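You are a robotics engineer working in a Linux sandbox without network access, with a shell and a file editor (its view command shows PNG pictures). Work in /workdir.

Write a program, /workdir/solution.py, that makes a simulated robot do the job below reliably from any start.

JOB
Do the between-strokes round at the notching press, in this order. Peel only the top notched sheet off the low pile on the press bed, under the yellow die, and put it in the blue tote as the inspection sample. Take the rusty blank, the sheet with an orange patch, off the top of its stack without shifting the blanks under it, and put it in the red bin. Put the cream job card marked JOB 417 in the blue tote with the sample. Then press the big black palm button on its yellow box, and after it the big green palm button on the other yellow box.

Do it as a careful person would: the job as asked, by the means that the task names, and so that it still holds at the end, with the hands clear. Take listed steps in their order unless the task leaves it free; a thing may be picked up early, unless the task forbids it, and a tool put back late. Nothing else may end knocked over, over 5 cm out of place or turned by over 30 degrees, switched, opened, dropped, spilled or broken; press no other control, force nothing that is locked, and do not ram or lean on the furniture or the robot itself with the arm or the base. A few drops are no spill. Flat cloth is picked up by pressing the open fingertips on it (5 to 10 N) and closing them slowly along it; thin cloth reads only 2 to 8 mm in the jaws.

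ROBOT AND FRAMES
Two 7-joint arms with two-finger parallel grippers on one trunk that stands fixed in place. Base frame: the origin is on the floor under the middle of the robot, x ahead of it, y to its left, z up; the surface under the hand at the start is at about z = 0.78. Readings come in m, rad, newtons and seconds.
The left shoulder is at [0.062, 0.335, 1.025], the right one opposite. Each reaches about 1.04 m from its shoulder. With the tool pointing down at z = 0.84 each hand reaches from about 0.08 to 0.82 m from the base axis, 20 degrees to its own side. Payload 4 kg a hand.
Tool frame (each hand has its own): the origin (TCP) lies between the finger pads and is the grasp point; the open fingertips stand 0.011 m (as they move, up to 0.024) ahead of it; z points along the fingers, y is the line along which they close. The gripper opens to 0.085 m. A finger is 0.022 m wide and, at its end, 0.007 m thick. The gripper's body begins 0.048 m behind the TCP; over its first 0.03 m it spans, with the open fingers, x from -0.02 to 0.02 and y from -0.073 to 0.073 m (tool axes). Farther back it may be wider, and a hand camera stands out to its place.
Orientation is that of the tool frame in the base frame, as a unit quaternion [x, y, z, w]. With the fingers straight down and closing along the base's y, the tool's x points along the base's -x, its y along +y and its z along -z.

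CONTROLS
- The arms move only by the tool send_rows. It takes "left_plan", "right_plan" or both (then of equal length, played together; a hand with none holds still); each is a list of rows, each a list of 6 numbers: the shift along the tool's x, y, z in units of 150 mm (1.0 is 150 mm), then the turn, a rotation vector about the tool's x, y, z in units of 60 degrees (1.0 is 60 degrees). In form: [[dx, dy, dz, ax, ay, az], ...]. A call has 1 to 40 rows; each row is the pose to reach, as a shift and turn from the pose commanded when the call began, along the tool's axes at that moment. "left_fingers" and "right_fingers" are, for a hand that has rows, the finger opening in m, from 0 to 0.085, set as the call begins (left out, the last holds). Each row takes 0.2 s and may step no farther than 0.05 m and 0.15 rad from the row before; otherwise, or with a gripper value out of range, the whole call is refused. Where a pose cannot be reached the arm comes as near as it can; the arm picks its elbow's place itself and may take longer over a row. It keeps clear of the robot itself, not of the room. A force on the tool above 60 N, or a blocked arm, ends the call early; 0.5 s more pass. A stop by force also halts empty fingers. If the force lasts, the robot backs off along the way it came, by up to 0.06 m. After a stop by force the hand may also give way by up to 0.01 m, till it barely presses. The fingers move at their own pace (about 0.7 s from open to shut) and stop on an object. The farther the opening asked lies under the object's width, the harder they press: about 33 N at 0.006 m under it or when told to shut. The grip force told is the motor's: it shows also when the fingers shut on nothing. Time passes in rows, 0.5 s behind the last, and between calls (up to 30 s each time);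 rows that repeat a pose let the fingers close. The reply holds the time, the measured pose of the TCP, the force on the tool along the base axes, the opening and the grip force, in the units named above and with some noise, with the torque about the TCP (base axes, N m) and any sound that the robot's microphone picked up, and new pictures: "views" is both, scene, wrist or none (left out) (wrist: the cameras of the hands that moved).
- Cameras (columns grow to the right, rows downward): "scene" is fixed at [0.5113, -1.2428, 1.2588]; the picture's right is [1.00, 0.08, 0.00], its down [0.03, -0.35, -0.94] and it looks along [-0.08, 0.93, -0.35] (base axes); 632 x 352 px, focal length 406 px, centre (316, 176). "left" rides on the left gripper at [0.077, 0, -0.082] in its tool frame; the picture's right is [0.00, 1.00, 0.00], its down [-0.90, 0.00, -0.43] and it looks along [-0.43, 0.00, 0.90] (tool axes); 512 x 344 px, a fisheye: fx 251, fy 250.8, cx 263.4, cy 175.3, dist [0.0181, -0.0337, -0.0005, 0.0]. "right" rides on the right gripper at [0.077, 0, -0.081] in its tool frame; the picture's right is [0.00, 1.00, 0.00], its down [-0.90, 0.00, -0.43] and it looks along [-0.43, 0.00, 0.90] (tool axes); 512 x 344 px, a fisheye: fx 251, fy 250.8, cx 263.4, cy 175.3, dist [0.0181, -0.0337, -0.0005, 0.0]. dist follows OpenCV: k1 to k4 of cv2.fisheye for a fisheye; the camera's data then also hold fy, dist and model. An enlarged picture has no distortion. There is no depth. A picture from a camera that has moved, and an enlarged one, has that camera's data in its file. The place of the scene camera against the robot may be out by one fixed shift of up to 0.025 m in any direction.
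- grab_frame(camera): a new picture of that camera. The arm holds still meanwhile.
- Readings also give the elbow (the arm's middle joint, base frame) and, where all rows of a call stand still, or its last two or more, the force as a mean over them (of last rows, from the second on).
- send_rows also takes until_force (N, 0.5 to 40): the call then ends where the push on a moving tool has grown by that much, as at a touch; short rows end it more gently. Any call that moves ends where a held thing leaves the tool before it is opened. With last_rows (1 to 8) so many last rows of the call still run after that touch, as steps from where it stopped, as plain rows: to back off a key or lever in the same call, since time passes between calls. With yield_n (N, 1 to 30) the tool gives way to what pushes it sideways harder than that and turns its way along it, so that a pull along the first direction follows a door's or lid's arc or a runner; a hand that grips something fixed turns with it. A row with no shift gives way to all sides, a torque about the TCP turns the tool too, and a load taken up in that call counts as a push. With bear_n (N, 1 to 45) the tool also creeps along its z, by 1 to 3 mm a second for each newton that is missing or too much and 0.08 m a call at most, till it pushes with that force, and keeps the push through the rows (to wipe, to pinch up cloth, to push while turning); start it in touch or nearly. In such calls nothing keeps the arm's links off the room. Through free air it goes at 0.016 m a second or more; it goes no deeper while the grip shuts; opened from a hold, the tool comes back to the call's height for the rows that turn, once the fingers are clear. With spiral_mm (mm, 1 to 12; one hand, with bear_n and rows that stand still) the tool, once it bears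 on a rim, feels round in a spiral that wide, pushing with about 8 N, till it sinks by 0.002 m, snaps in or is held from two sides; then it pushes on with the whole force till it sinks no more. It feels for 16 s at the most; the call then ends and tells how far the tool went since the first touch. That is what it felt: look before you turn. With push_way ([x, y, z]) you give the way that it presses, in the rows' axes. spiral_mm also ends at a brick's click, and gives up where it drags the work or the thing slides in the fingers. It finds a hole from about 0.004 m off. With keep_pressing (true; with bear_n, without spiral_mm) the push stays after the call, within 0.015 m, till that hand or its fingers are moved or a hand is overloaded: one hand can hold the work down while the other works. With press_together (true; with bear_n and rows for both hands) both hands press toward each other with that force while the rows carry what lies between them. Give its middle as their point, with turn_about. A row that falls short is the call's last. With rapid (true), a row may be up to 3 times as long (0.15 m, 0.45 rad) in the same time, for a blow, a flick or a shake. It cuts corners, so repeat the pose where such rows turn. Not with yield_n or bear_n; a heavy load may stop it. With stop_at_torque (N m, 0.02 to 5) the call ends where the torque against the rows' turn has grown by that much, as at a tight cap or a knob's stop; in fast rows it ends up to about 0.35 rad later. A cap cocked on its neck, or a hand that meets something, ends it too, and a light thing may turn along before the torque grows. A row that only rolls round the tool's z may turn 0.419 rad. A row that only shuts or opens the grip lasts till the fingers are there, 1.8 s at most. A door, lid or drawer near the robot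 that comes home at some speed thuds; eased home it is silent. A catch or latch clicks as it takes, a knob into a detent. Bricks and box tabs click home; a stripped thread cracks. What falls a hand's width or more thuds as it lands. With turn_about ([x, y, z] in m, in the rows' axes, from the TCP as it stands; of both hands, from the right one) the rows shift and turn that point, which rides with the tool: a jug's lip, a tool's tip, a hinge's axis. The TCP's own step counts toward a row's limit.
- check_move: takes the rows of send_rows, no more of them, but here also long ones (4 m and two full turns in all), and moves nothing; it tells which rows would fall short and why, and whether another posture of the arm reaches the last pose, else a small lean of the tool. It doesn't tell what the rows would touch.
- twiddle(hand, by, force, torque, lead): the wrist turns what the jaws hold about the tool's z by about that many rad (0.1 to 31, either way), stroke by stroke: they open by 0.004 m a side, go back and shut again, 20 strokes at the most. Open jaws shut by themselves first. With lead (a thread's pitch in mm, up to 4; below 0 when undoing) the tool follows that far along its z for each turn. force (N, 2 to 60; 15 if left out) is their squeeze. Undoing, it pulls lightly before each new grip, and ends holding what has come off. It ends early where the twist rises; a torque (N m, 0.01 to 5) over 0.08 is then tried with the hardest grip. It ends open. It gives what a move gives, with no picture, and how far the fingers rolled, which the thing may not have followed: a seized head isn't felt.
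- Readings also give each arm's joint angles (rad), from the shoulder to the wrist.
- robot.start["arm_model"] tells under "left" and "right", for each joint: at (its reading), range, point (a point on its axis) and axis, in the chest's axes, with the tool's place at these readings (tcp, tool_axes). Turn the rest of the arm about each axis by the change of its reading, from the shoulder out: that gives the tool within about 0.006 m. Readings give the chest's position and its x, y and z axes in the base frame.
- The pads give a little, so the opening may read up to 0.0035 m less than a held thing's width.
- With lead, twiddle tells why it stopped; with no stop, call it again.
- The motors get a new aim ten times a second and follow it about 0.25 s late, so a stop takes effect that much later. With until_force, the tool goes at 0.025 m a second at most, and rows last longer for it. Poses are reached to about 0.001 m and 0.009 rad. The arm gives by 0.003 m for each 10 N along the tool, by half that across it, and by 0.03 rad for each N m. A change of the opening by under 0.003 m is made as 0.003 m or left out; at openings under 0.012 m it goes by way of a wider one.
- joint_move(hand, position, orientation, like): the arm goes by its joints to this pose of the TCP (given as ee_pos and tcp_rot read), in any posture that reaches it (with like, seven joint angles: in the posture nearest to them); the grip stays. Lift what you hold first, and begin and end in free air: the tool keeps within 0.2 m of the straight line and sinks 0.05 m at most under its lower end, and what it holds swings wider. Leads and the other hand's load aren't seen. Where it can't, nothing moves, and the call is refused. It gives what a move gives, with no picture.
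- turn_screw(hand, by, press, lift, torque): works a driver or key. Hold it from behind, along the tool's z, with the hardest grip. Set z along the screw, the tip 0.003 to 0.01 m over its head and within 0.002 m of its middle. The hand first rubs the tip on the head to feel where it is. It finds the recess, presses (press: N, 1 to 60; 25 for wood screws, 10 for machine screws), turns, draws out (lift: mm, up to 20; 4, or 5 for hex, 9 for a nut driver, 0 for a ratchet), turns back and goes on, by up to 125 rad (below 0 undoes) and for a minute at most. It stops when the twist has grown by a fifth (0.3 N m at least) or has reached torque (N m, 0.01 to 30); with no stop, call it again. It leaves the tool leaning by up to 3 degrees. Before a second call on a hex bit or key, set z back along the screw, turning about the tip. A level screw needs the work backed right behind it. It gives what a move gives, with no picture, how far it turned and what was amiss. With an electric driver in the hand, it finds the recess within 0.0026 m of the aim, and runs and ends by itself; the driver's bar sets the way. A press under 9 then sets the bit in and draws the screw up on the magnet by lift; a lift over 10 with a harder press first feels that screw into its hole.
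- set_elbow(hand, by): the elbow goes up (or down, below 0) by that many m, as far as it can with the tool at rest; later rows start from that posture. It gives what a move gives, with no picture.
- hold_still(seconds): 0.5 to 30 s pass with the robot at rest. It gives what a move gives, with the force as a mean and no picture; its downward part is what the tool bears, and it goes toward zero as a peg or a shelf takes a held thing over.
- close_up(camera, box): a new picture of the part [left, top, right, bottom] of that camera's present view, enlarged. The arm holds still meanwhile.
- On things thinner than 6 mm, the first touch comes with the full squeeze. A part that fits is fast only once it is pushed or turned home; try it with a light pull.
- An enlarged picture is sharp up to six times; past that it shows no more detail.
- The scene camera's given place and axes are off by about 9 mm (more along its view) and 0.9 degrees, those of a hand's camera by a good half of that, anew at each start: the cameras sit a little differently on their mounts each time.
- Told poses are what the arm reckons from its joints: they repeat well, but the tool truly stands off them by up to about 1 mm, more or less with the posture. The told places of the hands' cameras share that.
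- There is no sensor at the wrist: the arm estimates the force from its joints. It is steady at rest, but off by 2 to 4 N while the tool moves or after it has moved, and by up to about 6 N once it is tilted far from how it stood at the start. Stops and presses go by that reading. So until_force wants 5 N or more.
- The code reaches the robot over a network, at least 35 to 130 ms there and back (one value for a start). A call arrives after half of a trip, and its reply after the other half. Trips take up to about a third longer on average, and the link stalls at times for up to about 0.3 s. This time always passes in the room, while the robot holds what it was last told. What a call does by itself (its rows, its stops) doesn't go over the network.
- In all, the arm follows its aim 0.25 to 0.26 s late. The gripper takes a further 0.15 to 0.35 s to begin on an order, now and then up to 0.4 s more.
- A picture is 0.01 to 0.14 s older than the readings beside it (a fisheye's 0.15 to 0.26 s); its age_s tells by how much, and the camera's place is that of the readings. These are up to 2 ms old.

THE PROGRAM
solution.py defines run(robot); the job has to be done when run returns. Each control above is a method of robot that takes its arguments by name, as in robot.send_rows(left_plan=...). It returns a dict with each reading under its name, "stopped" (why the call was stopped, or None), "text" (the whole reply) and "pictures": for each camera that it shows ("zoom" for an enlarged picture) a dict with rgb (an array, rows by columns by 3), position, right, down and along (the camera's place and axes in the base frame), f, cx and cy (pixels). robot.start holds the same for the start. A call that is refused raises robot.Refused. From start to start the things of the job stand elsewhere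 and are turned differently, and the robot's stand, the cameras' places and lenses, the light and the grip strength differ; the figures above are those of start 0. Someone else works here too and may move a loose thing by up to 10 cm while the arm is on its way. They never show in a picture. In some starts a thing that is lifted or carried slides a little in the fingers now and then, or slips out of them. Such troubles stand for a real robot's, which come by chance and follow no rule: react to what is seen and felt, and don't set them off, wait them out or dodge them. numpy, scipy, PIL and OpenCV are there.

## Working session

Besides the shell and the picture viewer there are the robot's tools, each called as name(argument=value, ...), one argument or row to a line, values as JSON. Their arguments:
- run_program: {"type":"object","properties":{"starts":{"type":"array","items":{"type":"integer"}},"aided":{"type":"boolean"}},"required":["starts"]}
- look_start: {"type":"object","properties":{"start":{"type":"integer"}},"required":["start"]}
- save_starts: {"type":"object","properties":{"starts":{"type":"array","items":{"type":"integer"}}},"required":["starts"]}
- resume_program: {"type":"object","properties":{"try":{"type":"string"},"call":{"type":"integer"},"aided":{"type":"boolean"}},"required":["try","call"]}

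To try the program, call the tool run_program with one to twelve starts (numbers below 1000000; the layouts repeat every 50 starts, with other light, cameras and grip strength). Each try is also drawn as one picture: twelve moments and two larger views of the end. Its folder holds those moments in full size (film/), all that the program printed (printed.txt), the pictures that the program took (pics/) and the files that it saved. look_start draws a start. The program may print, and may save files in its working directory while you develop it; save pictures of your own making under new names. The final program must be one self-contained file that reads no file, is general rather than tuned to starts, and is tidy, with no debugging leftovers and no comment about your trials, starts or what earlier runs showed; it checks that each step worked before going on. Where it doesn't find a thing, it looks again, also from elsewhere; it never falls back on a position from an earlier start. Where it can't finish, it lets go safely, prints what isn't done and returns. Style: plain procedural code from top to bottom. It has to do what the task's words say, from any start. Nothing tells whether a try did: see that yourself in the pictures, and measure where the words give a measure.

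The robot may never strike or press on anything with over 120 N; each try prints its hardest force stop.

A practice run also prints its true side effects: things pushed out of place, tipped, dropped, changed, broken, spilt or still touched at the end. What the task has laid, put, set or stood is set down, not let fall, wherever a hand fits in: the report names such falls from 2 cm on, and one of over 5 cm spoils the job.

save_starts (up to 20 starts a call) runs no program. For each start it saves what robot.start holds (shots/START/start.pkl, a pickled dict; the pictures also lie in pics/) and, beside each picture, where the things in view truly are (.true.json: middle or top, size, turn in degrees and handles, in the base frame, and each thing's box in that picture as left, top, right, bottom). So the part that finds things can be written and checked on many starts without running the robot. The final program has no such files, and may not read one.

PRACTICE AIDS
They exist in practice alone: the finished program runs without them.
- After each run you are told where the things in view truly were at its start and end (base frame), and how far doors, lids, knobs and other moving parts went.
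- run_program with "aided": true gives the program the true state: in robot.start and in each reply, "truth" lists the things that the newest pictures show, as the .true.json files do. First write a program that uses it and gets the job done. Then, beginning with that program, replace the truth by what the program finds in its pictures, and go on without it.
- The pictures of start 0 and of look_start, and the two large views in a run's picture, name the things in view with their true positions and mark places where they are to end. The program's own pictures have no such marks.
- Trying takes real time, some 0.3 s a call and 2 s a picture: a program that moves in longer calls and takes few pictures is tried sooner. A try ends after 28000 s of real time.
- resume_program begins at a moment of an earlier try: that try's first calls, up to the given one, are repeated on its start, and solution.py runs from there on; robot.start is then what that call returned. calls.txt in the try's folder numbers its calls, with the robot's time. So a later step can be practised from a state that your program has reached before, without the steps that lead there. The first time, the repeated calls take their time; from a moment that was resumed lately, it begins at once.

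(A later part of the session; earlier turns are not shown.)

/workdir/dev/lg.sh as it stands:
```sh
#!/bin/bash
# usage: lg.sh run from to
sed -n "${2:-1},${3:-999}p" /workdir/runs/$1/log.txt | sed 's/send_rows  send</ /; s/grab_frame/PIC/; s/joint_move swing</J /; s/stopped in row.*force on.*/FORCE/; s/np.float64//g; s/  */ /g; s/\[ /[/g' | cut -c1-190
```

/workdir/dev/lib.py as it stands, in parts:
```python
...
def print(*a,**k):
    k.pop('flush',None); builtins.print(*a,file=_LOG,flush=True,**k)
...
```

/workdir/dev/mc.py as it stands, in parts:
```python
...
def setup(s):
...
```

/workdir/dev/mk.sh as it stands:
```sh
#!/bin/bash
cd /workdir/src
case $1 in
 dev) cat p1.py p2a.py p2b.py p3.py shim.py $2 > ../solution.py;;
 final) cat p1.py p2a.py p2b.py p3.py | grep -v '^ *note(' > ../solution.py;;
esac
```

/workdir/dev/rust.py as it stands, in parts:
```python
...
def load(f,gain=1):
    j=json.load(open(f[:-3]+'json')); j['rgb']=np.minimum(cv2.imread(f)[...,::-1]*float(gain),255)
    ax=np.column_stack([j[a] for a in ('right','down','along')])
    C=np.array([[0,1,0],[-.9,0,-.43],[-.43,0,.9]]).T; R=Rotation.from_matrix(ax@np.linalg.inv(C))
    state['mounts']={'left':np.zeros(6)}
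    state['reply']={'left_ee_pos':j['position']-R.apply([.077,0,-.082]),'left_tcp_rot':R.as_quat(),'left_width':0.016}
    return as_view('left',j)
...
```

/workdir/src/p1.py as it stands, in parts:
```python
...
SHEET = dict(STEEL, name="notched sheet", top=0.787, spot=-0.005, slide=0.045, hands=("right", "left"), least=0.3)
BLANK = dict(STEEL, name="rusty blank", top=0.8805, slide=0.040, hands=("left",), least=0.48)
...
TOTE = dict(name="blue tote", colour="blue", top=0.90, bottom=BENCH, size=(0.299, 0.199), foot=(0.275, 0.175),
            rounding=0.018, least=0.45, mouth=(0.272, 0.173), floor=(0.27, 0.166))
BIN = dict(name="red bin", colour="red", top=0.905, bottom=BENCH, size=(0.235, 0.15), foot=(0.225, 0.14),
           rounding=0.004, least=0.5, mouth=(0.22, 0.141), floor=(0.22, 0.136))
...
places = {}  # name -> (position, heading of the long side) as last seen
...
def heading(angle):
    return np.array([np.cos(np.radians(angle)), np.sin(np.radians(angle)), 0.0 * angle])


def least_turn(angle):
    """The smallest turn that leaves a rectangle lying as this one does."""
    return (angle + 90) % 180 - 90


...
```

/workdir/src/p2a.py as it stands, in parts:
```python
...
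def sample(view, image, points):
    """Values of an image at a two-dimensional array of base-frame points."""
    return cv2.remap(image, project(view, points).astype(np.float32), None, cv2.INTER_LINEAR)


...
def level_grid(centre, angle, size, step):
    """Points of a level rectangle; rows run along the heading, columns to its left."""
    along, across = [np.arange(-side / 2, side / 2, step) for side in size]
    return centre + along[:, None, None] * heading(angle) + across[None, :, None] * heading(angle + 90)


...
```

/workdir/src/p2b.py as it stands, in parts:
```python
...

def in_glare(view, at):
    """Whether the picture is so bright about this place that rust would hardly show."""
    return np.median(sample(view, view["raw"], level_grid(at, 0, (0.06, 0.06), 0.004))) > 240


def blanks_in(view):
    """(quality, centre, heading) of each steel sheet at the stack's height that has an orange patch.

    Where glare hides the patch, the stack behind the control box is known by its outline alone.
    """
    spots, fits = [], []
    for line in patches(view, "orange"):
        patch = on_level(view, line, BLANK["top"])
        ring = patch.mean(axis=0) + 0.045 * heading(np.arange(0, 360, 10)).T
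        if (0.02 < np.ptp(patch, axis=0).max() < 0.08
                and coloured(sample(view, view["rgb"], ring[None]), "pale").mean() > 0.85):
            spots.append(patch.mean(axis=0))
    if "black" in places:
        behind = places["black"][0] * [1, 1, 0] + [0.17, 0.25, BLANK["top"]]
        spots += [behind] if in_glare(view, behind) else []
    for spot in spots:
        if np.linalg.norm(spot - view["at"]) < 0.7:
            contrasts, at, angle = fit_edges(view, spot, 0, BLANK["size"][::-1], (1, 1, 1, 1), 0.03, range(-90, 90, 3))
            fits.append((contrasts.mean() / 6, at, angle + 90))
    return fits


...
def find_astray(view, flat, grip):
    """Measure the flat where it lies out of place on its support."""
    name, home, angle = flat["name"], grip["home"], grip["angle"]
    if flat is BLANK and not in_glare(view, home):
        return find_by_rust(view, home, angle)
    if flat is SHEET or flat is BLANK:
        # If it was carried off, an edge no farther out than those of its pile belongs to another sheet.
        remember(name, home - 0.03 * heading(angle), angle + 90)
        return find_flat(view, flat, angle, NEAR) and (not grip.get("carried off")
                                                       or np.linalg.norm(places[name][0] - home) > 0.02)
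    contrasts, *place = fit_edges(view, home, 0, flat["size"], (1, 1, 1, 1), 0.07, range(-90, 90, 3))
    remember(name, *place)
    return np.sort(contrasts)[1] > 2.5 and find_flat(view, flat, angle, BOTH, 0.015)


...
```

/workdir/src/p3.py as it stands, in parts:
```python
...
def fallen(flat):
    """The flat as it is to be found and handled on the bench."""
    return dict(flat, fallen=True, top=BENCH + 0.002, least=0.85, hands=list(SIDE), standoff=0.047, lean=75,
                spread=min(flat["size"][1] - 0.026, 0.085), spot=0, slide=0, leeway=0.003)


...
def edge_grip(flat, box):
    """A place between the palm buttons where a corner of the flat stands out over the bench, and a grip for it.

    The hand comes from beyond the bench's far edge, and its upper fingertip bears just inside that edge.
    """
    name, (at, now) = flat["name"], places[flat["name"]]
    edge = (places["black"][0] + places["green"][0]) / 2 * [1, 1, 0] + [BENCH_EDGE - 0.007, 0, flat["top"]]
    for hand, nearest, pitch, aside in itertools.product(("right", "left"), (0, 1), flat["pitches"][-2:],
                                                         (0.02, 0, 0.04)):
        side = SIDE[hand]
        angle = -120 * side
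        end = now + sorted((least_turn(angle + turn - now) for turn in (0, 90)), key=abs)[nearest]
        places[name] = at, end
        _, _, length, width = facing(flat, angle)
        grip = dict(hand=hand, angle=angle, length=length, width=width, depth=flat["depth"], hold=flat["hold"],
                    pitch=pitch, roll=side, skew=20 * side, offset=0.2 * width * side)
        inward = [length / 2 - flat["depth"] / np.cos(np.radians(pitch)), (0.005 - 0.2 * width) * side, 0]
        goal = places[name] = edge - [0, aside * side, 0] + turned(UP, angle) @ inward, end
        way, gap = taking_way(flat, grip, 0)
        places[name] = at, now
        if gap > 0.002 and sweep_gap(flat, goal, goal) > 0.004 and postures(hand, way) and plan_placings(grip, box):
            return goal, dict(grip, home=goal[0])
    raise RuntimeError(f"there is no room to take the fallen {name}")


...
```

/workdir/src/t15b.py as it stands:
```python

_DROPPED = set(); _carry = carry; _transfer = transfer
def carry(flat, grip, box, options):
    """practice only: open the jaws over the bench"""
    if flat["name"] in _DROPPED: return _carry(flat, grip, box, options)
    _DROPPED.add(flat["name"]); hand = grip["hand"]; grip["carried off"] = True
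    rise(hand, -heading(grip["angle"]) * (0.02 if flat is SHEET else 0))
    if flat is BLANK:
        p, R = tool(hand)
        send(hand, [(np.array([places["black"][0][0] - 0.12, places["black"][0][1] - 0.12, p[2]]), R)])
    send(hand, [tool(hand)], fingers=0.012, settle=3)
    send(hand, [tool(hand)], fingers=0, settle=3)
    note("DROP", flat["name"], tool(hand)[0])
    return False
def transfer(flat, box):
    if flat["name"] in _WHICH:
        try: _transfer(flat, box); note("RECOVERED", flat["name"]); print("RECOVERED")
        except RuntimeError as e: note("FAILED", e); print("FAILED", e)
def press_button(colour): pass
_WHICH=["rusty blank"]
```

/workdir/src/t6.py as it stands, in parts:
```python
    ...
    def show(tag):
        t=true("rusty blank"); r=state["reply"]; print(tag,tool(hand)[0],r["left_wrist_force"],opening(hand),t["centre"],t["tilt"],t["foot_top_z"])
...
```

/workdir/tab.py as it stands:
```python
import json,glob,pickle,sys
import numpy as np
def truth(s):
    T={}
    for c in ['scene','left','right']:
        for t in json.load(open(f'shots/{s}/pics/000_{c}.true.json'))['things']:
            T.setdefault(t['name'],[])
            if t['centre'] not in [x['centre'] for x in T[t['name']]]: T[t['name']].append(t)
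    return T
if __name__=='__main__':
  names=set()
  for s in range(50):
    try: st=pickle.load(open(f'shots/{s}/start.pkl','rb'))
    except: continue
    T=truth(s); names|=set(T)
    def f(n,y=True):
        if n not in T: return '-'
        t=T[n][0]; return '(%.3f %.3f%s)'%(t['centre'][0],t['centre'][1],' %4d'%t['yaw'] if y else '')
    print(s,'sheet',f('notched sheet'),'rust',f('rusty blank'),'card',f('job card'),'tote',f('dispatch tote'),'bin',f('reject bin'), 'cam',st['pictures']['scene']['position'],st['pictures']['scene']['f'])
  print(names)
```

View /workdir/runs/084_start183/pics/103_left.png

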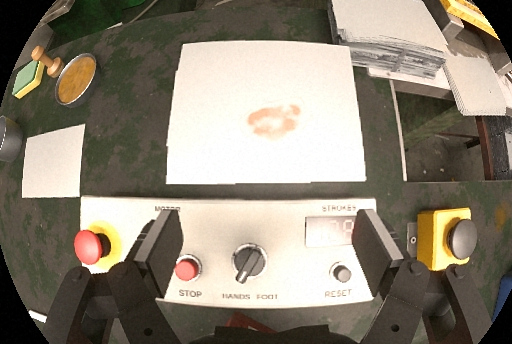

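View /workdir/runs/084_start183/pics/094_left.png

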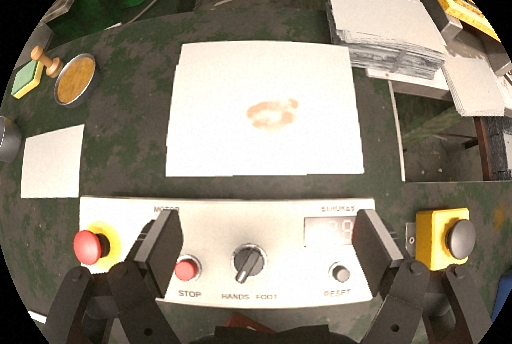

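```bash
cd /workdir; ls runs/084_start183/pics; for s in 151 176 186 166; do echo == $s; dev/lg.sh 084_start$s | grep -A200 DROP | grep "pinch_up\|FETCH\|RECOV\|FAIL\|TRUE" | tail -22; done
```

```text
000_left.json
000_left.png
000_right.json
000_right.png
000_scene.json
000_scene.png
006_left.json
006_left.png
010_left.json
010_left.png
015_left.json
015_left.png
020_left.json
020_left.png
024_left.json
024_left.png
027_left.json
027_left.png
031_left.json
031_left.png
039_right.json
039_right.png
043_right.json
043_right.png
048_right.json
048_right.png
052_right.json
052_right.png
055_right.json
055_right.png
059_right.json
059_right.png
064_right.json
064_right.png
069_left.json
069_left.png
073_left.json
073_left.png
077_left.json
077_left.png
081_left.json
081_left.png
084_left.json
084_left.png
094_left.json
094_left.png
103_left.json
103_left.png
112_left.json
112_left.png
129_left.json
129_left.png
138_left.json
138_left.png
147_left.json
147_left.png
155_left.json
155_left.png
167_left.json
167_left.png
175_left.json
175_left.png
== 151
 TRUE rusty blank [0.5, -0.117, 0.782] -85.0 tilt 179
FETCH (array([0.4994, -0.1171, 0.782 ]), 95.99999999999999) (array([0.5739, -0.1752, 0.782 ]), 150.0) (array([0.4347, -0.2552, 0.782 ]), (25.999999999999986)) right 270 75 0.085 left
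 TRUE rusty blank [0.456, -0.241, 0.78] -124.0 tilt 180
FETCH (array([0.4554, -0.2414, 0.782 ]), (57.0)) (array([0.5739, -0.1752, 0.782 ]), 150.0) (array([0.5847, -0.1414, 0.782 ]), (-18.0)) right 270 75 0.085 left
 TRUE rusty blank [0.568, -0.141, 0.78] -174.0 tilt 180
FETCH (array([0.5684, -0.1417, 0.782 ]), (6.0)) (array([0.5739, -0.1752, 0.782 ]), 150.0) (array([0.5547, -0.1952, 0.782 ]), (-22.0)) right 0 75 0.085 left
 TRUE rusty blank [0.558, -0.187, 0.78] 169.0 tilt 180
FETCH (array([0.5574, -0.1877, 0.782 ]), (-12.0)) (array([0.5739, -0.1752, 0.782 ]), 150.0) (array([0.5847, -0.1777, 0.782 ]), (-26.0)) right 0 75 0.085 left
 TRUE rusty blank [0.585, -0.177, 0.78] 158.0 tilt 180
FETCH (array([0.5847, -0.177 , 0.782 ]), (-21.0)) (array([0.5739, -0.1752, 0.782 ]), 150.0) (array([0.5647, -0.167 , 0.782 ]), (-26.0)) right 0 75 0.085 left
 TRUE rusty blank [0.568, -0.167, 0.78] 156.0 tilt 180
FETCH (array([0.5673, -0.167 , 0.782 ]), (-24.0)) (array([0.5739, -0.1752, 0.782 ]), 150.0) (array([0.5739, -0.1752, 0.782 ]), (-30.0)) right 0 75 0.085 left
 TRUE rusty blank [0.574, -0.173, 0.78] 153.0 tilt 180
179 486.7 l move<pinch_up [0.6366 -0.1211 0.8215] F [-2.6 4.1 -3. ] w 0.0428 0.0 
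180 488.5 l move<pinch_up [0.6233 -0.1487 0.7903] F [-0.8 3.7 -2.9] w 0.0424 0.0 
182 491.6 l pinch_up<transfer [0.6248 -0.1488 0.7827] F [-0.5 4.4 6.8] w 0.0435 3.6 
183 493.2 l pinch_up<transfer [0.6254 -0.1499 0.7904] F [-2.5 5. 14.6] w 0.0279 43.4 
184 497.2 l pinch_up<transfer [0.6083 -0.1756 0.8628] F [-2.1 1.9 -4.9] w 0.0008 36.1 
 TRUE rusty blank [0.31, 0.368, 1.12] -132.0 tilt 80
 TRUE rusty blank [0.237, 0.353, 1.127] -180.0 tilt 90
 TRUE rusty blank [0.317, 0.363, 0.784] -133.0 tilt 0
RECOVERED rusty blank
== 176
 TRUE rusty blank [0.52, -0.128, 0.782] -62.0 tilt 179
FETCH (array([0.5201, -0.1263, 0.782 ]), 117.0) (array([0.5755, -0.1742, 0.782 ]), 150.0) (array([0.4851, -0.1342, 0.782 ]), (134.0)) right 270 88 0.085 left
 TRUE rusty blank [0.49, -0.134, 0.78] -52.0 tilt 180
FETCH (array([0.4903, -0.1335, 0.782 ]), (129.0)) (array([0.5755, -0.1742, 0.782 ]), 150.0) (array([0.5755, -0.1742, 0.782 ]), (150.0)) right 270 88 0.085 left
 TRUE rusty blank [0.56, -0.171, 0.78] -41.0 tilt 180
FETCH (array([0.5603, -0.1699, 0.782 ]), (138.0)) (array([0.5755, -0.1742, 0.782 ]), 150.0) (array([0.5851, -0.1642, 0.782 ]), (150.0)) right 180 75 0.085 left
 TRUE rusty blank [0.584, -0.166, 0.78] -33.0 tilt 180
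 TRUE rusty blank [0.576, -0.176, 0.78] -31.0 tilt 180
144 376.3 l move<pinch_up [0.6421 -0.1265 0.8213] F [0.6 2.1 -0.1] w 0.0424 0.0 
145 378.1 l move<pinch_up [0.6275 -0.1521 0.7902] F [0.6 1.9 0.4] w 0.0424 0.1 
147 381.3 l pinch_up<transfer [0.6282 -0.1531 0.7814] F [-1.7 2.1 10. ] w 0.0436 4.4 
148 383.0 l pinch_up<transfer [0.6272 -0.1553 0.7863] F [-1.6 1.2 11.7] w 0.0296 33.2 
149 387.1 l pinch_up<transfer [0.6115 -0.1783 0.8622] F [0. 1.4 -2.8] w 0.0008 25.1 
 TRUE rusty blank [0.349, 0.271, 1.119] -83.0 tilt 100
 TRUE rusty blank [0.27, 0.282, 1.126] 0.0 tilt 90
RECOVERED rusty blank
== 186
 TRUE rusty blank [0.405, -0.139, 0.78] -90.0 tilt 0
FETCH (array([0.4036, -0.1399, 0.782 ]), 90.0) (array([0.5754, -0.1758, 0.782 ]), 150.0) (array([0.5754, -0.1758, 0.782 ]), (150.0)) right 0 75 0.085 left
 TRUE rusty blank [0.554, -0.176, 0.78] -52.0 tilt 0
FETCH (array([0.5532, -0.1774, 0.782 ]), (129.0)) (array([0.5754, -0.1758, 0.782 ]), 150.0) (array([0.5856, -0.1674, 0.782 ]), (146.0)) right 180 75 0.085 left
 TRUE rusty blank [0.584, -0.168, 0.78] -40.0 tilt 0
FETCH (array([0.5835, -0.169 , 0.782 ]), (141.0)) (array([0.5754, -0.1758, 0.782 ]), 150.0) (array([0.5656, -0.1858, 0.782 ]), (150.0)) right 180 75 0.085 left
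 TRUE rusty blank [0.568, -0.182, 0.78] -34.0 tilt 0
 TRUE rusty blank [0.575, -0.178, 0.78] -33.0 tilt 0
154 413.6 l move<pinch_up [0.6427 -0.1304 0.8214] F [2.2 1.7 0.1] w 0.0427 0.1 
155 415.5 l move<pinch_up [0.6266 -0.1566 0.791 ] F [1.3 -0.5 1.3] w 0.0427 0.0 
157 419.1 l pinch_up<transfer [0.6277 -0.157 0.7808] F [-0.8 -0.1 12.2] w 0.0444 3.7 
158 421.2 l pinch_up<transfer [0.6272 -0.1586 0.7857] F [0.5 0.5 15.8] w 0.0308 28.5 
159 425.2 l pinch_up<transfer [0.6098 -0.1823 0.8627] F [2.2 0.7 -1.5] w 0.0007 21.8 
 TRUE rusty blank [0.331, 0.289, 1.12] -91.0 tilt 80
 TRUE rusty blank [0.254, 0.297, 1.126] 0.0 tilt 90
 TRUE rusty blank [0.344, 0.292, 0.784] -91.0 tilt 0
RECOVERED rusty blank
== 166
 TRUE rusty blank [0.486, -0.218, 0.782] -87.0 tilt 179
FETCH (array([0.4878, -0.2189, 0.782 ]), 93.0) (array([0.5773, -0.1762, 0.782 ]), 150.0) (array([0.5167, -0.1289, 0.782 ]), (138.0)) right 180 75 0.085 left
 TRUE rusty blank [0.512, -0.153, 0.78] -64.0 tilt 180
FETCH (array([0.5136, -0.1543, 0.782 ]), (117.0)) (array([0.5773, -0.1762, 0.782 ]), 150.0) (array([0.5773, -0.1762, 0.782 ]), (150.0)) right 180 75 0.085 left
 TRUE rusty blank [0.556, -0.172, 0.78] -49.0 tilt 180
FETCH (array([0.5582, -0.173 , 0.782 ]), (132.0)) (array([0.5773, -0.1762, 0.782 ]), 150.0) (array([0.5867, -0.1862, 0.782 ]), (146.0)) right 180 75 0.085 left
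 TRUE rusty blank [0.577, -0.182, 0.78] -42.0 tilt 180
FETCH (array([0.5791, -0.1828, 0.782 ]), (138.0)) (array([0.5773, -0.1762, 0.782 ]), 150.0) (array([0.5867, -0.1628, 0.782 ]), (150.0)) right 180 75 0.085 left
 TRUE rusty blank [0.581, -0.169, 0.78] -37.0 tilt 180
FETCH (array([0.5828, -0.1695, 0.782 ]), (144.0)) (array([0.5773, -0.1762, 0.782 ]), 150.0) (array([0.5773, -0.1762, 0.782 ]), (150.0)) right 180 75 0.085 left
 TRUE rusty blank [0.576, -0.174, 0.78] -35.0 tilt 180
FETCH (array([0.5779, -0.1751, 0.782 ]), (144.0)) (array([0.5773, -0.1762, 0.782 ]), 150.0) (array([0.5567, -0.1962, 0.782 ]), (150.0)) right 180 75 0.085 left
 TRUE rusty blank [0.562, -0.189, 0.78] -32.0 tilt 180
 TRUE rusty blank [0.524, -0.155, 0.78] -28.0 tilt 180
 TRUE rusty blank [0.544, -0.16, 0.78] -29.0 tilt 180
```

View /workdir/runs/084_start183/pics/129_left.png

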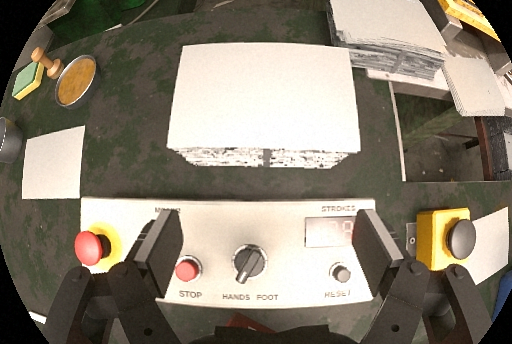

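```bash
cd /workdir; dev/lg.sh 084_start166 | grep -A400 DROP | tail -75 | cut -c1-150; cat runs/084_start183/printed.txt | tail -20
```

```text
318 803.7 l slide_to<draw_out [0.572 -0.1859 0.7941] F [0.7 0. 6. ] w 0.0856 1.0 
319 805.1 l slide_to<draw_out [0.5746 -0.1829 0.7939] F [-0.7 -2.6 6. ] w 0.0856 1.6 
320 806.3 l slide_to<draw_out [0.5753 -0.1807 0.811 ] F [1.7 -1.6 -1. ] w 0.0852 0.0 
321 808.0 l move<draw_out [0.6313 -0.0832 0.893 ] F [0.7 -2.3 -1.6] w 0.0852 0.0 
 ERR rusty blank [0.7 -1. ] -0.0
323 809.1 l PIC look<draw_out<transfer [0.6312 -0.0834 0.8928] F [0.5 -2.2 -1.4] w 0.0852 0.2 
 TRUE rusty blank [0.576, -0.176, 0.78] -30.0 tilt 180
EDGES [5.3688 1.1571 5.9417 6.8443]
 ERR rusty blank [0.4 -0.8] -0.0
324 815.4 l move<pinch_up [0.6435 -0.1277 0.8215] F [1.2 -2.6 -2.4] w 0.0424 0.1 
325 817.1 l move<pinch_up [0.6273 -0.1546 0.7909] F [1.8 -1.9 -3. ] w 0.0424 0.0 
326 819.5 l lower<touch [0.628 -0.1547 0.7829] F [1.8 -0.1 -1.5] w 0.0428 0.8 the force on the tool change
327 820.6 l pinch_up<transfer [0.6283 -0.1548 0.7818] F [0.6 0.8 5.9] w 0.0437 4.3 
328 822.4 l pinch_up<transfer [0.6333 -0.1532 0.7909] F [3.4 2.1 13. ] w 0.0204 35.5 
329 824.1 l pinch_up<transfer [0.6296 -0.1528 0.7979] F [1.8 -1.6 -2.8] w 0.0 28.8 the held thing left the tool
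330 826.0 l pinch_up<transfer [0.6297 -0.1525 0.7977] F [1.7 -1.4 -3.3] w 0.0424 0.1 
331 828.9 l pinch_up<transfer [0.6423 -0.1282 0.912 ] F [0.7 -2.4 -2.8] w 0.0424 0.0 
332 832.0 l move<rise [0.55 -0.1288 1.1297] F [0.7 -1.6 -2.1] w 0.0424 0.2 
333 837.8 l joint_move joints_to<travel<find_again [0.5498 -0.0835 1.1304] F [0.9 -1.8 -2.2] w 0.0424 0.0 [0.7 0.5 0. 1.1 -0. 1.1 1.3] 
334 840.3 l move<find_again [0.6315 -0.084 0.8917] F [-0.2 -0.5 -2.3] w 0.0848 0.1 
336 841.5 l PIC look<find_again<transfer [0.6314 -0.084 0.8917] F [-0.3 -0.4 -2.7] w 0.0848 0.0 
 TRUE rusty blank [0.559, -0.204, 0.78] -32.0 tilt 180
 ERR rusty blank [0.5 0.1] -1.0
EDGES [6.1735 0. 5.4757 5.4184]
 ERR rusty blank [0.5 -0.2] 0.0
337 845.1 l move<slide_to [0.5558 -0.2111 0.8311] F [0. 0.1 -2. ] w 0.0848 0.1 
338 850.4 l lower<touch [0.5561 -0.211 0.7946] F [1.4 -1.1 -2. ] w 0.0848 0.2 the force on the tool change
339 851.6 l slide_to<draw_out [0.5561 -0.2112 0.7941] F [0.4 -0.2 7.4] w 0.0856 1.9 
340 854.5 l slide_to<draw_out [0.5747 -0.1839 0.7932] F [-2. -4. 6.8] w 0.0864 3.7 
341 855.6 l slide_to<draw_out [0.5749 -0.1804 0.8089] F [0.8 -0.1 -3.1] w 0.0848 0.0 the held thing left the tool
342 857.3 l move<draw_out [0.6309 -0.083 0.8917] F [0.4 -0.3 -1.8] w 0.0848 0.1 
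 ERR rusty blank [2. 3.4] 0.6
344 858.4 l PIC look<draw_out<transfer [0.6307 -0.0833 0.8916] F [0.5 -0.5 -1.6] w 0.0848 0.1 
 TRUE rusty blank [0.57, -0.188, 0.78] -31.0 tilt 180
EDGES [5.5755 0. 5.8791 7.0306]
 ERR rusty blank [0.5 -0.4] 0.6
345 860.9 l move<slide_to [0.5667 -0.1957 0.8309] F [0.5 -0.8 -2.2] w 0.0848 0.1 
346 866.0 l lower<touch [0.567 -0.1953 0.7946] F [1.7 0.6 -0.4] w 0.0848 0.6 the force on the tool change
347 867.1 l slide_to<draw_out [0.5674 -0.1955 0.7943] F [0.5 1.2 6.8] w 0.0852 1.7 
348 869.1 l slide_to<draw_out [0.5752 -0.1831 0.794 ] F [-0.9 -2.2 6.8] w 0.0856 3.2 
349 870.3 l slide_to<draw_out [0.5748 -0.1805 0.8106] F [0.2 -0.5 -2.4] w 0.0848 0.1 
350 871.9 l move<draw_out [0.631 -0.0839 0.8934] F [1.2 -1.1 -2.4] w 0.0848 0.0 
 ERR rusty blank [1.3 0.1] -0.1
352 873.0 l PIC look<draw_out<transfer [0.631 -0.084 0.8933] F [1.4 -1.2 -2.5] w 0.0848 0.1 
 TRUE rusty blank [0.574, -0.18, 0.78] -30.0 tilt 180
EDGES [5.4349 0.228 6.1032 6.9697]
 ERR rusty blank [1. -0.2] -0.1
353 875.5 l move<slide_to [0.5712 -0.1871 0.8303] F [1.4 0.1 -2.1] w 0.0848 0.1 
354 880.5 l lower<touch [0.5707 -0.1867 0.7946] F [-0.5 -0.8 -1.3] w 0.0852 0.4 the force on the tool change
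355 881.7 l slide_to<draw_out [0.5722 -0.188 0.794 ] F [-1.8 -0.8 7.5] w 0.0856 2.5 
356 883.1 l slide_to<draw_out [0.5751 -0.1836 0.7939] F [-1.7 -4.6 6.8] w 0.0856 3.3 
357 884.3 l slide_to<draw_out [0.5747 -0.1807 0.8101] F [0.3 -0.6 -2. ] w 0.0848 0.0 
358 885.9 l move<draw_out [0.6317 -0.0829 0.8924] F [0.9 -0.4 -1.6] w 0.0848 0.1 
 ERR rusty blank [0.6 -0.4] -0.0
360 887.0 l PIC look<draw_out<transfer [0.6315 -0.0832 0.892 ] F [0.8 -0.5 -1.9] w 0.0848 0.0 
 TRUE rusty blank [0.576, -0.177, 0.78] -30.0 tilt 180
EDGES [5.426 0.7056 6.1744 6.8952]
 ERR rusty blank [0.7 -0.3] -0.0
361 893.3 l move<pinch_up [0.6434 -0.1287 0.8222] F [2.2 -1.3 -1.7] w 0.0424 0.0 
362 895.1 l move<pinch_up [0.6275 -0.1547 0.7901] F [2.1 -1.4 -1.8] w 0.0424 0.0 
363 897.3 l lower<touch [0.6288 -0.1549 0.7829] F [1.5 -1.6 -0.3] w 0.0428 0.5 the force on the tool change
364 898.5 l pinch_up<transfer [0.629 -0.1549 0.7817] F [1. -0.1 7.5] w 0.0437 3.9 
365 900.3 l pinch_up<transfer [0.6332 -0.1544 0.7902] F [5.2 1.6 13.9] w 0.0216 35.7 
366 902.0 l pinch_up<transfer [0.6293 -0.1531 0.798 ] F [1.9 -0.4 -1.6] w 0.0 27.2 the held thing left the tool
367 904.0 l pinch_up<transfer [0.6295 -0.1529 0.7978] F [1.9 -0.5 -1.9] w 0.0424 0.1 
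368 906.8 l pinch_up<transfer [0.6426 -0.1301 0.9122] F [2.1 -2.7 -2.9] w 0.0424 0.1 
369 910.1 l move<rise [0.5499 -0.1293 1.1299] F [0.6 -1.6 -2.5] w 0.0424 0.0 
370 916.3 l joint_move joints_to<travel<find_again [0.5501 -0.0837 1.1301] F [0.7 -1.3 -2.8] w 0.0424 0.0 [0.7 0.5 -0. 1.1 0. 1.1 1.3] 
371 918.8 l move<find_again [0.63 -0.0842 0.8917] F [1.1 0.1 -0.5] w 0.0848 0.1 
373 919.9 l PIC look<find_again<transfer [0.6302 -0.0845 0.8923] F [1. 0.1 -0.6] w 0.0848 0.0 
 TRUE rusty blank [0.559, -0.204, 0.78] -33.0 tilt 180
 ERR rusty blank [0.8 0.1] 0.0
EDGES [6.2029 0. 5.7906 5.5027]
 ERR rusty blank [0.8 0.1] 0.0
FAILED the rusty blank slipped and could not be taken again
RECOVERED
The round is done.
```

```bash
cd /workdir; cat dev/diag.py; cat dev/rust.py; cat dev/offline.py | head -60
```

```text
import sys
args=sys.argv[1:]; sys.argv=['x','src','0','0']
exec(open('/workdir/dev/mc.py').read())
tiles=[]
for spec in args:
    s,x,y,a=map(float,spec.split(','))
    b=setup(int(s)); flat=fallen(SHEET); start=places[flat['name']]=(A([x,y,0.782]),a)
    im=np.full((450,700,3),255,np.uint8)
    px=lambda p:(int(350-(p[1]-b[1]+0.27)*1000),int(130-(p[0]-b[0])*1000))
    def rect(o,a,sp,col):
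        c=[o+turned(UP,a)@[x,y,0] for x,y in ((sp[0][0],sp[1][0]),(sp[0][1],sp[1][0]),(sp[0][1],sp[1][1]),(sp[0][0],sp[1][1]))]
        cv2.polylines(im,[np.array([px(p) for p in c])],True,col,1)
    for o,a,sp in fixtures(None)+footprint(TOTE)+footprint(BIN)+footprint(CARD): rect(o,a,sp,(0,0,0))
    half=[(-v/2,v/2) for v in flat['size']]
    rect(*start,half,(0,0,255))
    try:
        goal,grip=edge_grip(flat,TOTE); rect(*goal,half,(0,160,0)); print(spec,'goal',goal)
        for i in range(10):
            if lies_near(flat['name'],goal,0.02,4): break
            t0=time.time(); now=places[flat['name']]; stop,drag=next_drag(flat,goal)
            print('   ',stop[0],stop[1],'gap %.3f'%sweep_gap(flat,now,stop),drag[0],drag[1]['lean'],drag[1]['spread'],drag[1]['spot'],drag[2],'%.0fs'%(time.time()-t0),flush=True)
            places[flat['name']]=stop; rect(*stop,half,(255,100,0))
    except RuntimeError as e: print(spec,e)
    tiles.append(im)
tiles+=[np.zeros_like(im)]*(len(tiles)%2)
cv2.imwrite('/tmp/map.png',np.vstack([np.hstack(tiles[i:i+2]) for i in range(0,len(tiles),2)]))
"""blank detection on the left hand's survey pictures of all earlier runs"""
import sys,glob,json,re,types
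exec(''.join(open('/workdir/src/'+f).read() for f in ['p1.py','p2a.py','p2b.py']))
sys.path.insert(0,'/workdir'); from tab import truth
note=lambda *a:None
def load(f,gain=1):
    j=json.load(open(f[:-3]+'json')); j['rgb']=np.minimum(cv2.imread(f)[...,::-1]*float(gain),255)
    ax=np.column_stack([j[a] for a in ('right','down','along')])
    C=np.array([[0,1,0],[-.9,0,-.43],[-.43,0,.9]]).T; R=Rotation.from_matrix(ax@np.linalg.inv(C))
    state['mounts']={'left':np.zeros(6)}
    state['reply']={'left_ee_pos':j['position']-R.apply([.077,0,-.082]),'left_tcp_rot':R.as_quat(),'left_width':0.016}
    return as_view('left',j)
def cases():
    seen=set()
    for d in sorted(glob.glob('/workdir/runs/0[4-9]*_start*')):
        s=int(d.split('start')[1])
        if s in seen: continue
        for f in sorted(glob.glob(d+'/pics/0[01]*_left.png')):
            j=json.load(open(f[:-3]+'json'))
            if abs(j['position'][0]-.4995)<.01 and abs(j['position'][1]-.22)<.01:
                seen.add(s); t=[t for v in truth(s%50).values() for t in v if t['name']=='rusty blank']
                if t: yield s,f,np.array(t[0]['centre'])
                break
if __name__=='__main__':
    gain=float(sys.argv[1]) if sys.argv[1:] else 1; bad=[]; n=0; extra=0; Q=[]
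    for s,f,c in cases():
        places['black']=(c-[0.167,0.254,0],0); v=load(f,gain); fits=blanks_in(v); n+=1
        ok=[q for q,at,a in fits if np.linalg.norm((at-c)[:2])<0.02 and q>BLANK['least']]
        wrong=[(round(float(q),2),at.round(2)) for q,at,a in fits if np.linalg.norm((at-c)[:2])>=0.02 and q>BLANK['least']]
        if wrong: print(s,'WRONG',wrong,'right',ok)
        if not ok: bad.append(s)
        else: Q.append(max(ok))
        extra+=len(fits)
    print(n,'missed',bad,'fits',extra,np.percentile(Q,[0,10,50]))
import sys,pickle,types,time
sys.path.insert(0,'/workdir')
from tab import truth
exec(''.join(open('/workdir/src/'+f).read() for f in ['p1.py','p2_truth.py','p3.py']))
note=lambda *a:None
for s in map(int,sys.argv[1:]) if sys.argv[1:] else range(50):
    st=pickle.load(open(f'/workdir/shots/{s}/start.pkl','rb')); state.update(robot=types.SimpleNamespace(start=st),reply=dict(st)); places.clear()
    for h in SIDE: state['reply'][h+'_joint angles']=postures(h,[rest_pose(h)])[0][1]
    T={'truth':[t for v in truth(s).values() for t in v]}
    for n in ["blue tote","red bin","black","green","job card","notched sheet","rusty blank"]: from_truth(n,T)
    if 'black' not in places: places['black']=(places['notched sheet'][0]+[-0.284,0.183,0.07],0)
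    out=[]; t0=time.time()
    for flat,box in ((SHEET,TOTE),(BLANK,BIN),(CARD,TOTE)):
        o=plan_grips(flat,box,flat['hands'],flat['edges'],flat['slide'])
        if not o: out.append('NONE'); continue
        c,g,_=o[0]; p=plan_placings(g,box)[0]; c-=p[0]
        out.append('%s%4d p%d s%3d o%3d r%2d c%.1f>t%d f%d c%.1f'%(g['hand'][0],g['angle'],g['pitch'],g['skew'],g['offset']*1000,g['roll'],c,p[3],p[1]['roll']!=g['roll'],p[0]))
    print('%2d'%s,' | '.join(out),'%.0fs'%(time.time()-t0),flush=True)
```

```bash
cd /workdir; cat dev/mc.py | head -40; cat > dev/rust2.py <<'E'
"""how well the rust shows in the close view at home"""
import sys
sys.argv=['x']
src=open('/workdir/dev/rust.py').read().split("if __name__")[0]
exec(src)
rows=[]
seen=set()
for d in sorted(glob.glob('/workdir/runs/0[4-9]*_start*')):
    s=int(d.split('start')[1])
    if s in seen: continue
    t=[t for v in truth(s%50).values() for t in v if t['name']=='rusty blank']
    if not t: continue
    c=np.array(t[0]['centre']); c[2]=BLANK['top']; ang=least_turn(t[0]['yaw']+90) if abs(least_turn(t[0]['yaw']))>45 else least_turn(t[0]['yaw'])
    out=[]
    for f in sorted(glob.glob(d+'/pics/*_left.png')):
        j=json.load(open(f[:-3]+'json'))
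        p=np.array(j['position'])
        if abs(p[1]-c[1])<0.04 and 1.05<p[2]<1.14 and 0.5<p[0]<0.66 and j['along'][0]<0.35 and len(out)<3:
            v=load(f)
            grid = level_grid(c - 0.02 * heading(ang), ang, (0.15, 0.17), 0.002)
            raw = cv2.GaussianBlur(sample(v, v["raw"], grid), (0, 0), 1)
            tint = raw[..., 0] - raw[..., 2]
            patch = grid[(raw[..., 0] > 110) & (tint > np.median(tint) + 16)]
            out.append((int(np.median(sample(v, v["raw"], level_grid(c, 0, (0.06, 0.06), 0.004)))),len(patch),f[-12:-9]))
    if out: seen.add(s); rows.append((d[14:],out))
print(len(rows))
for d,o in rows:
    if o[0][0]>240 or min(x[1] for x in o)<100: print(d,o)
E
python dev/rust2.py
```

```text
import sys,pickle,types,time
sys.path.insert(0,'/workdir')
from tab import truth
SRC=sys.argv[1]
exec(''.join(open(SRC+'/'+f).read() for f in ['p1.py','p2a.py','p2b.py','p3.py']))
note=lambda *a:None
np.set_printoptions(precision=3,suppress=True)
A=np.array
def setup(s):
    st=pickle.load(open(f'/workdir/shots/{s}/start.pkl','rb')); state.update(robot=types.SimpleNamespace(start=st),reply=dict(st)); places.clear()
    for h in SIDE: state['reply'][h+'_joint angles']=postures(h,[rest_pose(h)])[0][1]
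    T=truth(s)
    if not all(n in T for n in ('dispatch tote','reject bin','job card')): return None
    if 'black palm button' in T: b=A(T['black palm button'][0]['centre'])
    elif 'green palm button' in T: b=A(T['green palm button'][0]['centre'])+[0,0.38,0]
    else: return None
    b[2]=0.835
    g=lambda n,z,t=0:(A([*T[n][0]['centre'][:2],z]),T[n][0]['yaw']+t)
    places.update({'black':(b,0),'green':(b-[0,0.38,0],0),'blue tote':g('dispatch tote',0.9),'red bin':g('reject bin',0.905,90),'job card':g('job card',0.812)})
    return b
res={}
for s in range(int(sys.argv[2]),int(sys.argv[3])):
    b=setup(s)
    if b is None: continue
    rng=np.random.default_rng(s); out=[]
    for thing,box,ymid in ((SHEET,TOTE,-0.18),(SHEET,TOTE,-0.18),(BLANK,BIN,0.2))[:int(sys.argv[4]) if sys.argv[4:] else 3]:
        flat=fallen(thing)
        for _ in range(300):
            p=(A([b[0]+rng.uniform(-0.17,0.0),b[1]+ymid+rng.normal()*0.07,0.782]),90+rng.normal()*20)
            if sweep_gap(flat,p,p)>-0.001: break
        else: out.append('noplace'); continue
        places[flat['name']]=p; t0=time.time()
        try:
            goal,grip=edge_grip(flat,box); stop,drag=next_drag(flat,goal); r='ok' if stop is goal else 'via'
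        except RuntimeError as e: r='ROOM' if 'room' in str(e) else 'DRAG'
        res[thing['name'],r]=res.get((thing['name'],r),0)+1
        out.append('%s (%.3f %.3f %.0f) %.0fs'%(r,*(p[0]-b)[:2],p[1],time.time()-t0))
    print(s,' | '.join(out),flush=True)
print(sorted(res.items()))
138
040_start204 [(251, 291, '120'), (246, 277, '129'), (225, 325, '138')]
043_start212 [(253, 321, '108'), (254, 308, '117')]
044_start214 [(253, 294, '128'), (253, 936, '137'), (253, 1158, '146')]
054_start231 [(254, 56, '108'), (254, 21, '117')]
055_start233 [(244, 440, '132'), (220, 471, '141'), (213, 462, '150')]
055_start237 [(254, 245, '108'), (252, 311, '117')]
057_start245 [(254, 341, '068'), (236, 313, '078'), (254, 1542, '087')]
057_start248 [(252, 313, '069'), (253, 1625, '079'), (252, 315, '088')]
059_start256 [(252, 331, '115'), (234, 385, '124')]
059_start259 [(247, 392, '120'), (226, 425, '129'), (220, 417, '138')]
061_start267 [(241, 378, '130'), (254, 308, '139'), (217, 344, '148')]
061_start268 [(246, 426, '118'), (240, 414, '127'), (228, 405, '136')]
062_start1025 [(250, 371, '118'), (232, 386, '127'), (251, 329, '136')]
062_start1027 [(250, 373, '131'), (235, 388, '140'), (239, 362, '148')]
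062_start1028 [(254, 741, '126'), (254, 763, '135'), (254, 335, '144')]
063_start282 [(254, 287, '107'), (254, 264, '116'), (239, 354, '125')]
063_start285 [(244, 394, '127'), (237, 401, '136'), (245, 364, '145')]
063_start291 [(243, 414, '139'), (252, 312, '148'), (254, 279, '157')]
067_start310 [(241, 378, '110'), (234, 371, '119'), (223, 378, '128')]
067_start311 [(252, 359, '121'), (231, 364, '130')]
067_start315 [(247, 397, '119'), (247, 358, '128')]
067_start316 [(245, 417, '114'), (221, 422, '123')]
067_start318 [(252, 347, '122'), (244, 352, '131'), (251, 343, '140')]
067_start341 [(241, 428, '142'), (223, 436, '151'), (214, 434, '159')]
069_start1048 [(254, 492, '122'), (254, 119, '131'), (254, 240, '139')]
069_start1049 [(242, 378, '123'), (223, 356, '132')]
069_start1050 [(253, 343, '108'), (241, 381, '117'), (224, 421, '126')]
078_start350 [(246, 396, '118'), (233, 387, '127')]
078_start356 [(243, 442, '117'), (243, 365, '126'), (237, 405, '135')]
078_start375 [(241, 438, '125'), (225, 430, '134')]
079_start352 [(254, 99, '117'), (254, 22, '126'), (254, 34, '135')]
080_start1052 [(251, 322, '126'), (252, 437, '135'), (236, 340, '144')]
080_start1054 [(246, 349, '126'), (246, 321, '135'), (226, 397, '144')]
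080_start1056 [(254, 778, '237'), (254, 91, '246'), (254, 162, '254')]
080_start1057 [(250, 381, '127'), (221, 410, '136'), (240, 362, '145')]
080_start1059 [(241, 432, '117'), (254, 271, '126'), (253, 310, '135')]
084_start176 [(195, 440, '071'), (208, 390, '081'), (200, 0, '099')]
084_start183 [(251, 314, '084'), (253, 767, '094'), (248, 350, '103')]
084_start186 [(222, 475, '070'), (213, 432, '080'), (221, 0, '097')]
```

```bash
cd /workdir; python - <<'E'
import re
p='src/p2b.py'; s=open(p).read()
s=s.replace('''def in_glare(view, at):
    """Whether the picture is so bright about this place that rust would hardly show."""
    return np.median(sample(view, view["raw"], level_grid(at, 0, (0.06, 0.06), 0.004))) > 240
''','''def brightness(view, at):
    """How bright the picture is about this place; in glare that nears the limit of 255, rust hardly shows."""
    return np.median(sample(view, view["raw"], level_grid(at, 0, (0.06, 0.06), 0.004)))
''')
s=s.replace("[behind] if in_glare(view, behind) else []","[behind] if brightness(view, behind) > 240 else []")
s=s.replace("if flat is BLANK and not in_glare(view, home):","if flat is BLANK and brightness(view, home) < 252:")
s=s.replace("an edge no farther out than those of its pile belongs","an edge no farther out than the foot of its pile belongs")
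s=s.replace("or np.linalg.norm(places[name][0] - home) > 0.02)","or np.linalg.norm(places[name][0] - home) > 0.028)")
open(p,'w').write(s)
E
grep -n "in_glare" src/*.py
cat > dev/eg.py <<'E'
import sys
args=sys.argv[1:]; sys.argv=['x','src','0','0']
exec(open('/workdir/dev/mc.py').read())
for s in map(int,args):
    b=setup(s)
    if b is None: continue
    out=[]
    for thing,box in ((SHEET,TOTE),(BLANK,BIN)):
      for pitch in (37,40,43,46):
        flat=dict(fallen(thing),pitches=(pitch,)); places[flat['name']]=(b*[1,1,0]+[-0.1,-0.2,0.782],90)
        try:
            goal,g=edge_grip(flat,box); out.append('%d:%s%d'%(pitch,g['hand'][0],g['length']*1000))
        except RuntimeError: out.append('%d:----'%pitch)
      out.append('|')
    print(s,*out,flush=True)
E
nproc; for r in "0 1 2 3" "8 16 26 33" "36 37 12 14" "22 25 45 47"; do python dev/eg.py $r & done; wait
```

```text
2
[]
0 37:---- 40:---- 43:r120 46:r120 | 37:---- 40:---- 43:r120 46:r120 |
[]
8 37:---- 40:---- 43:r120 46:r120 | 37:l120 40:l120 43:r120 46:r120 |
[]
22 37:---- 40:---- 43:r120 46:r120 | 37:l120 40:l120 43:r120 46:r120 |
[]
36 37:---- 40:---- 43:r120 46:r120 | 37:l120 40:l120 43:l120 46:l120 |
25 37:---- 40:---- 43:r120 46:r120 | 37:l120 40:l120 43:r120 46:r120 |
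1 37:---- 40:---- 43:r120 46:r120 | 37:l120 40:l120 43:l120 46:l120 |
16 37:l120 40:l120 43:r120 46:r120 | 37:l120 40:l120 43:l120 46:l120 |
2 37:---- 40:---- 43:r120 46:r120 | 37:---- 40:---- 43:r120 46:r120 |
45 37:---- 40:---- 43:r120 46:r120 | 37:---- 40:---- 43:r120 46:r120 |
37 37:---- 40:---- 43:r120 46:r120 | 37:l120 40:l120 43:l120 46:l120 |
3 37:---- 40:---- 43:r120 46:r120 | 37:---- 40:---- 43:---- 46:---- |
47 37:---- 40:---- 43:r120 46:r120 | 37:l120 40:l120 43:r120 46:r120 |
26 37:---- 40:---- 43:r120 46:r120 | 37:l120 40:l120 43:l120 46:l120 |
12 37:---- 40:---- 43:r120 46:r120 | 37:l120 40:l120 43:r120 46:r120 |
14 37:---- 40:---- 43:r120 46:r120 | 37:---- 40:---- 43:r120 46:r120 |
33 37:---- 40:---- 43:r120 46:r120 | 37:l120 40:l120 43:l120 46:l120 |
```

```bash
cd /workdir; sed -i 's/flat\["pitches"\]\[-2:\]/flat["pitches"][-4:]/' src/p3.py; grep -n 'pitches"\]\[-4' src/p3.py; dev/mk.sh dev t15b.py; python -m py_compile solution.py
```

```text
320:    for hand, nearest, pitch, aside in itertools.product(("right", "left"), (0, 1), flat["pitches"][-4:],
```

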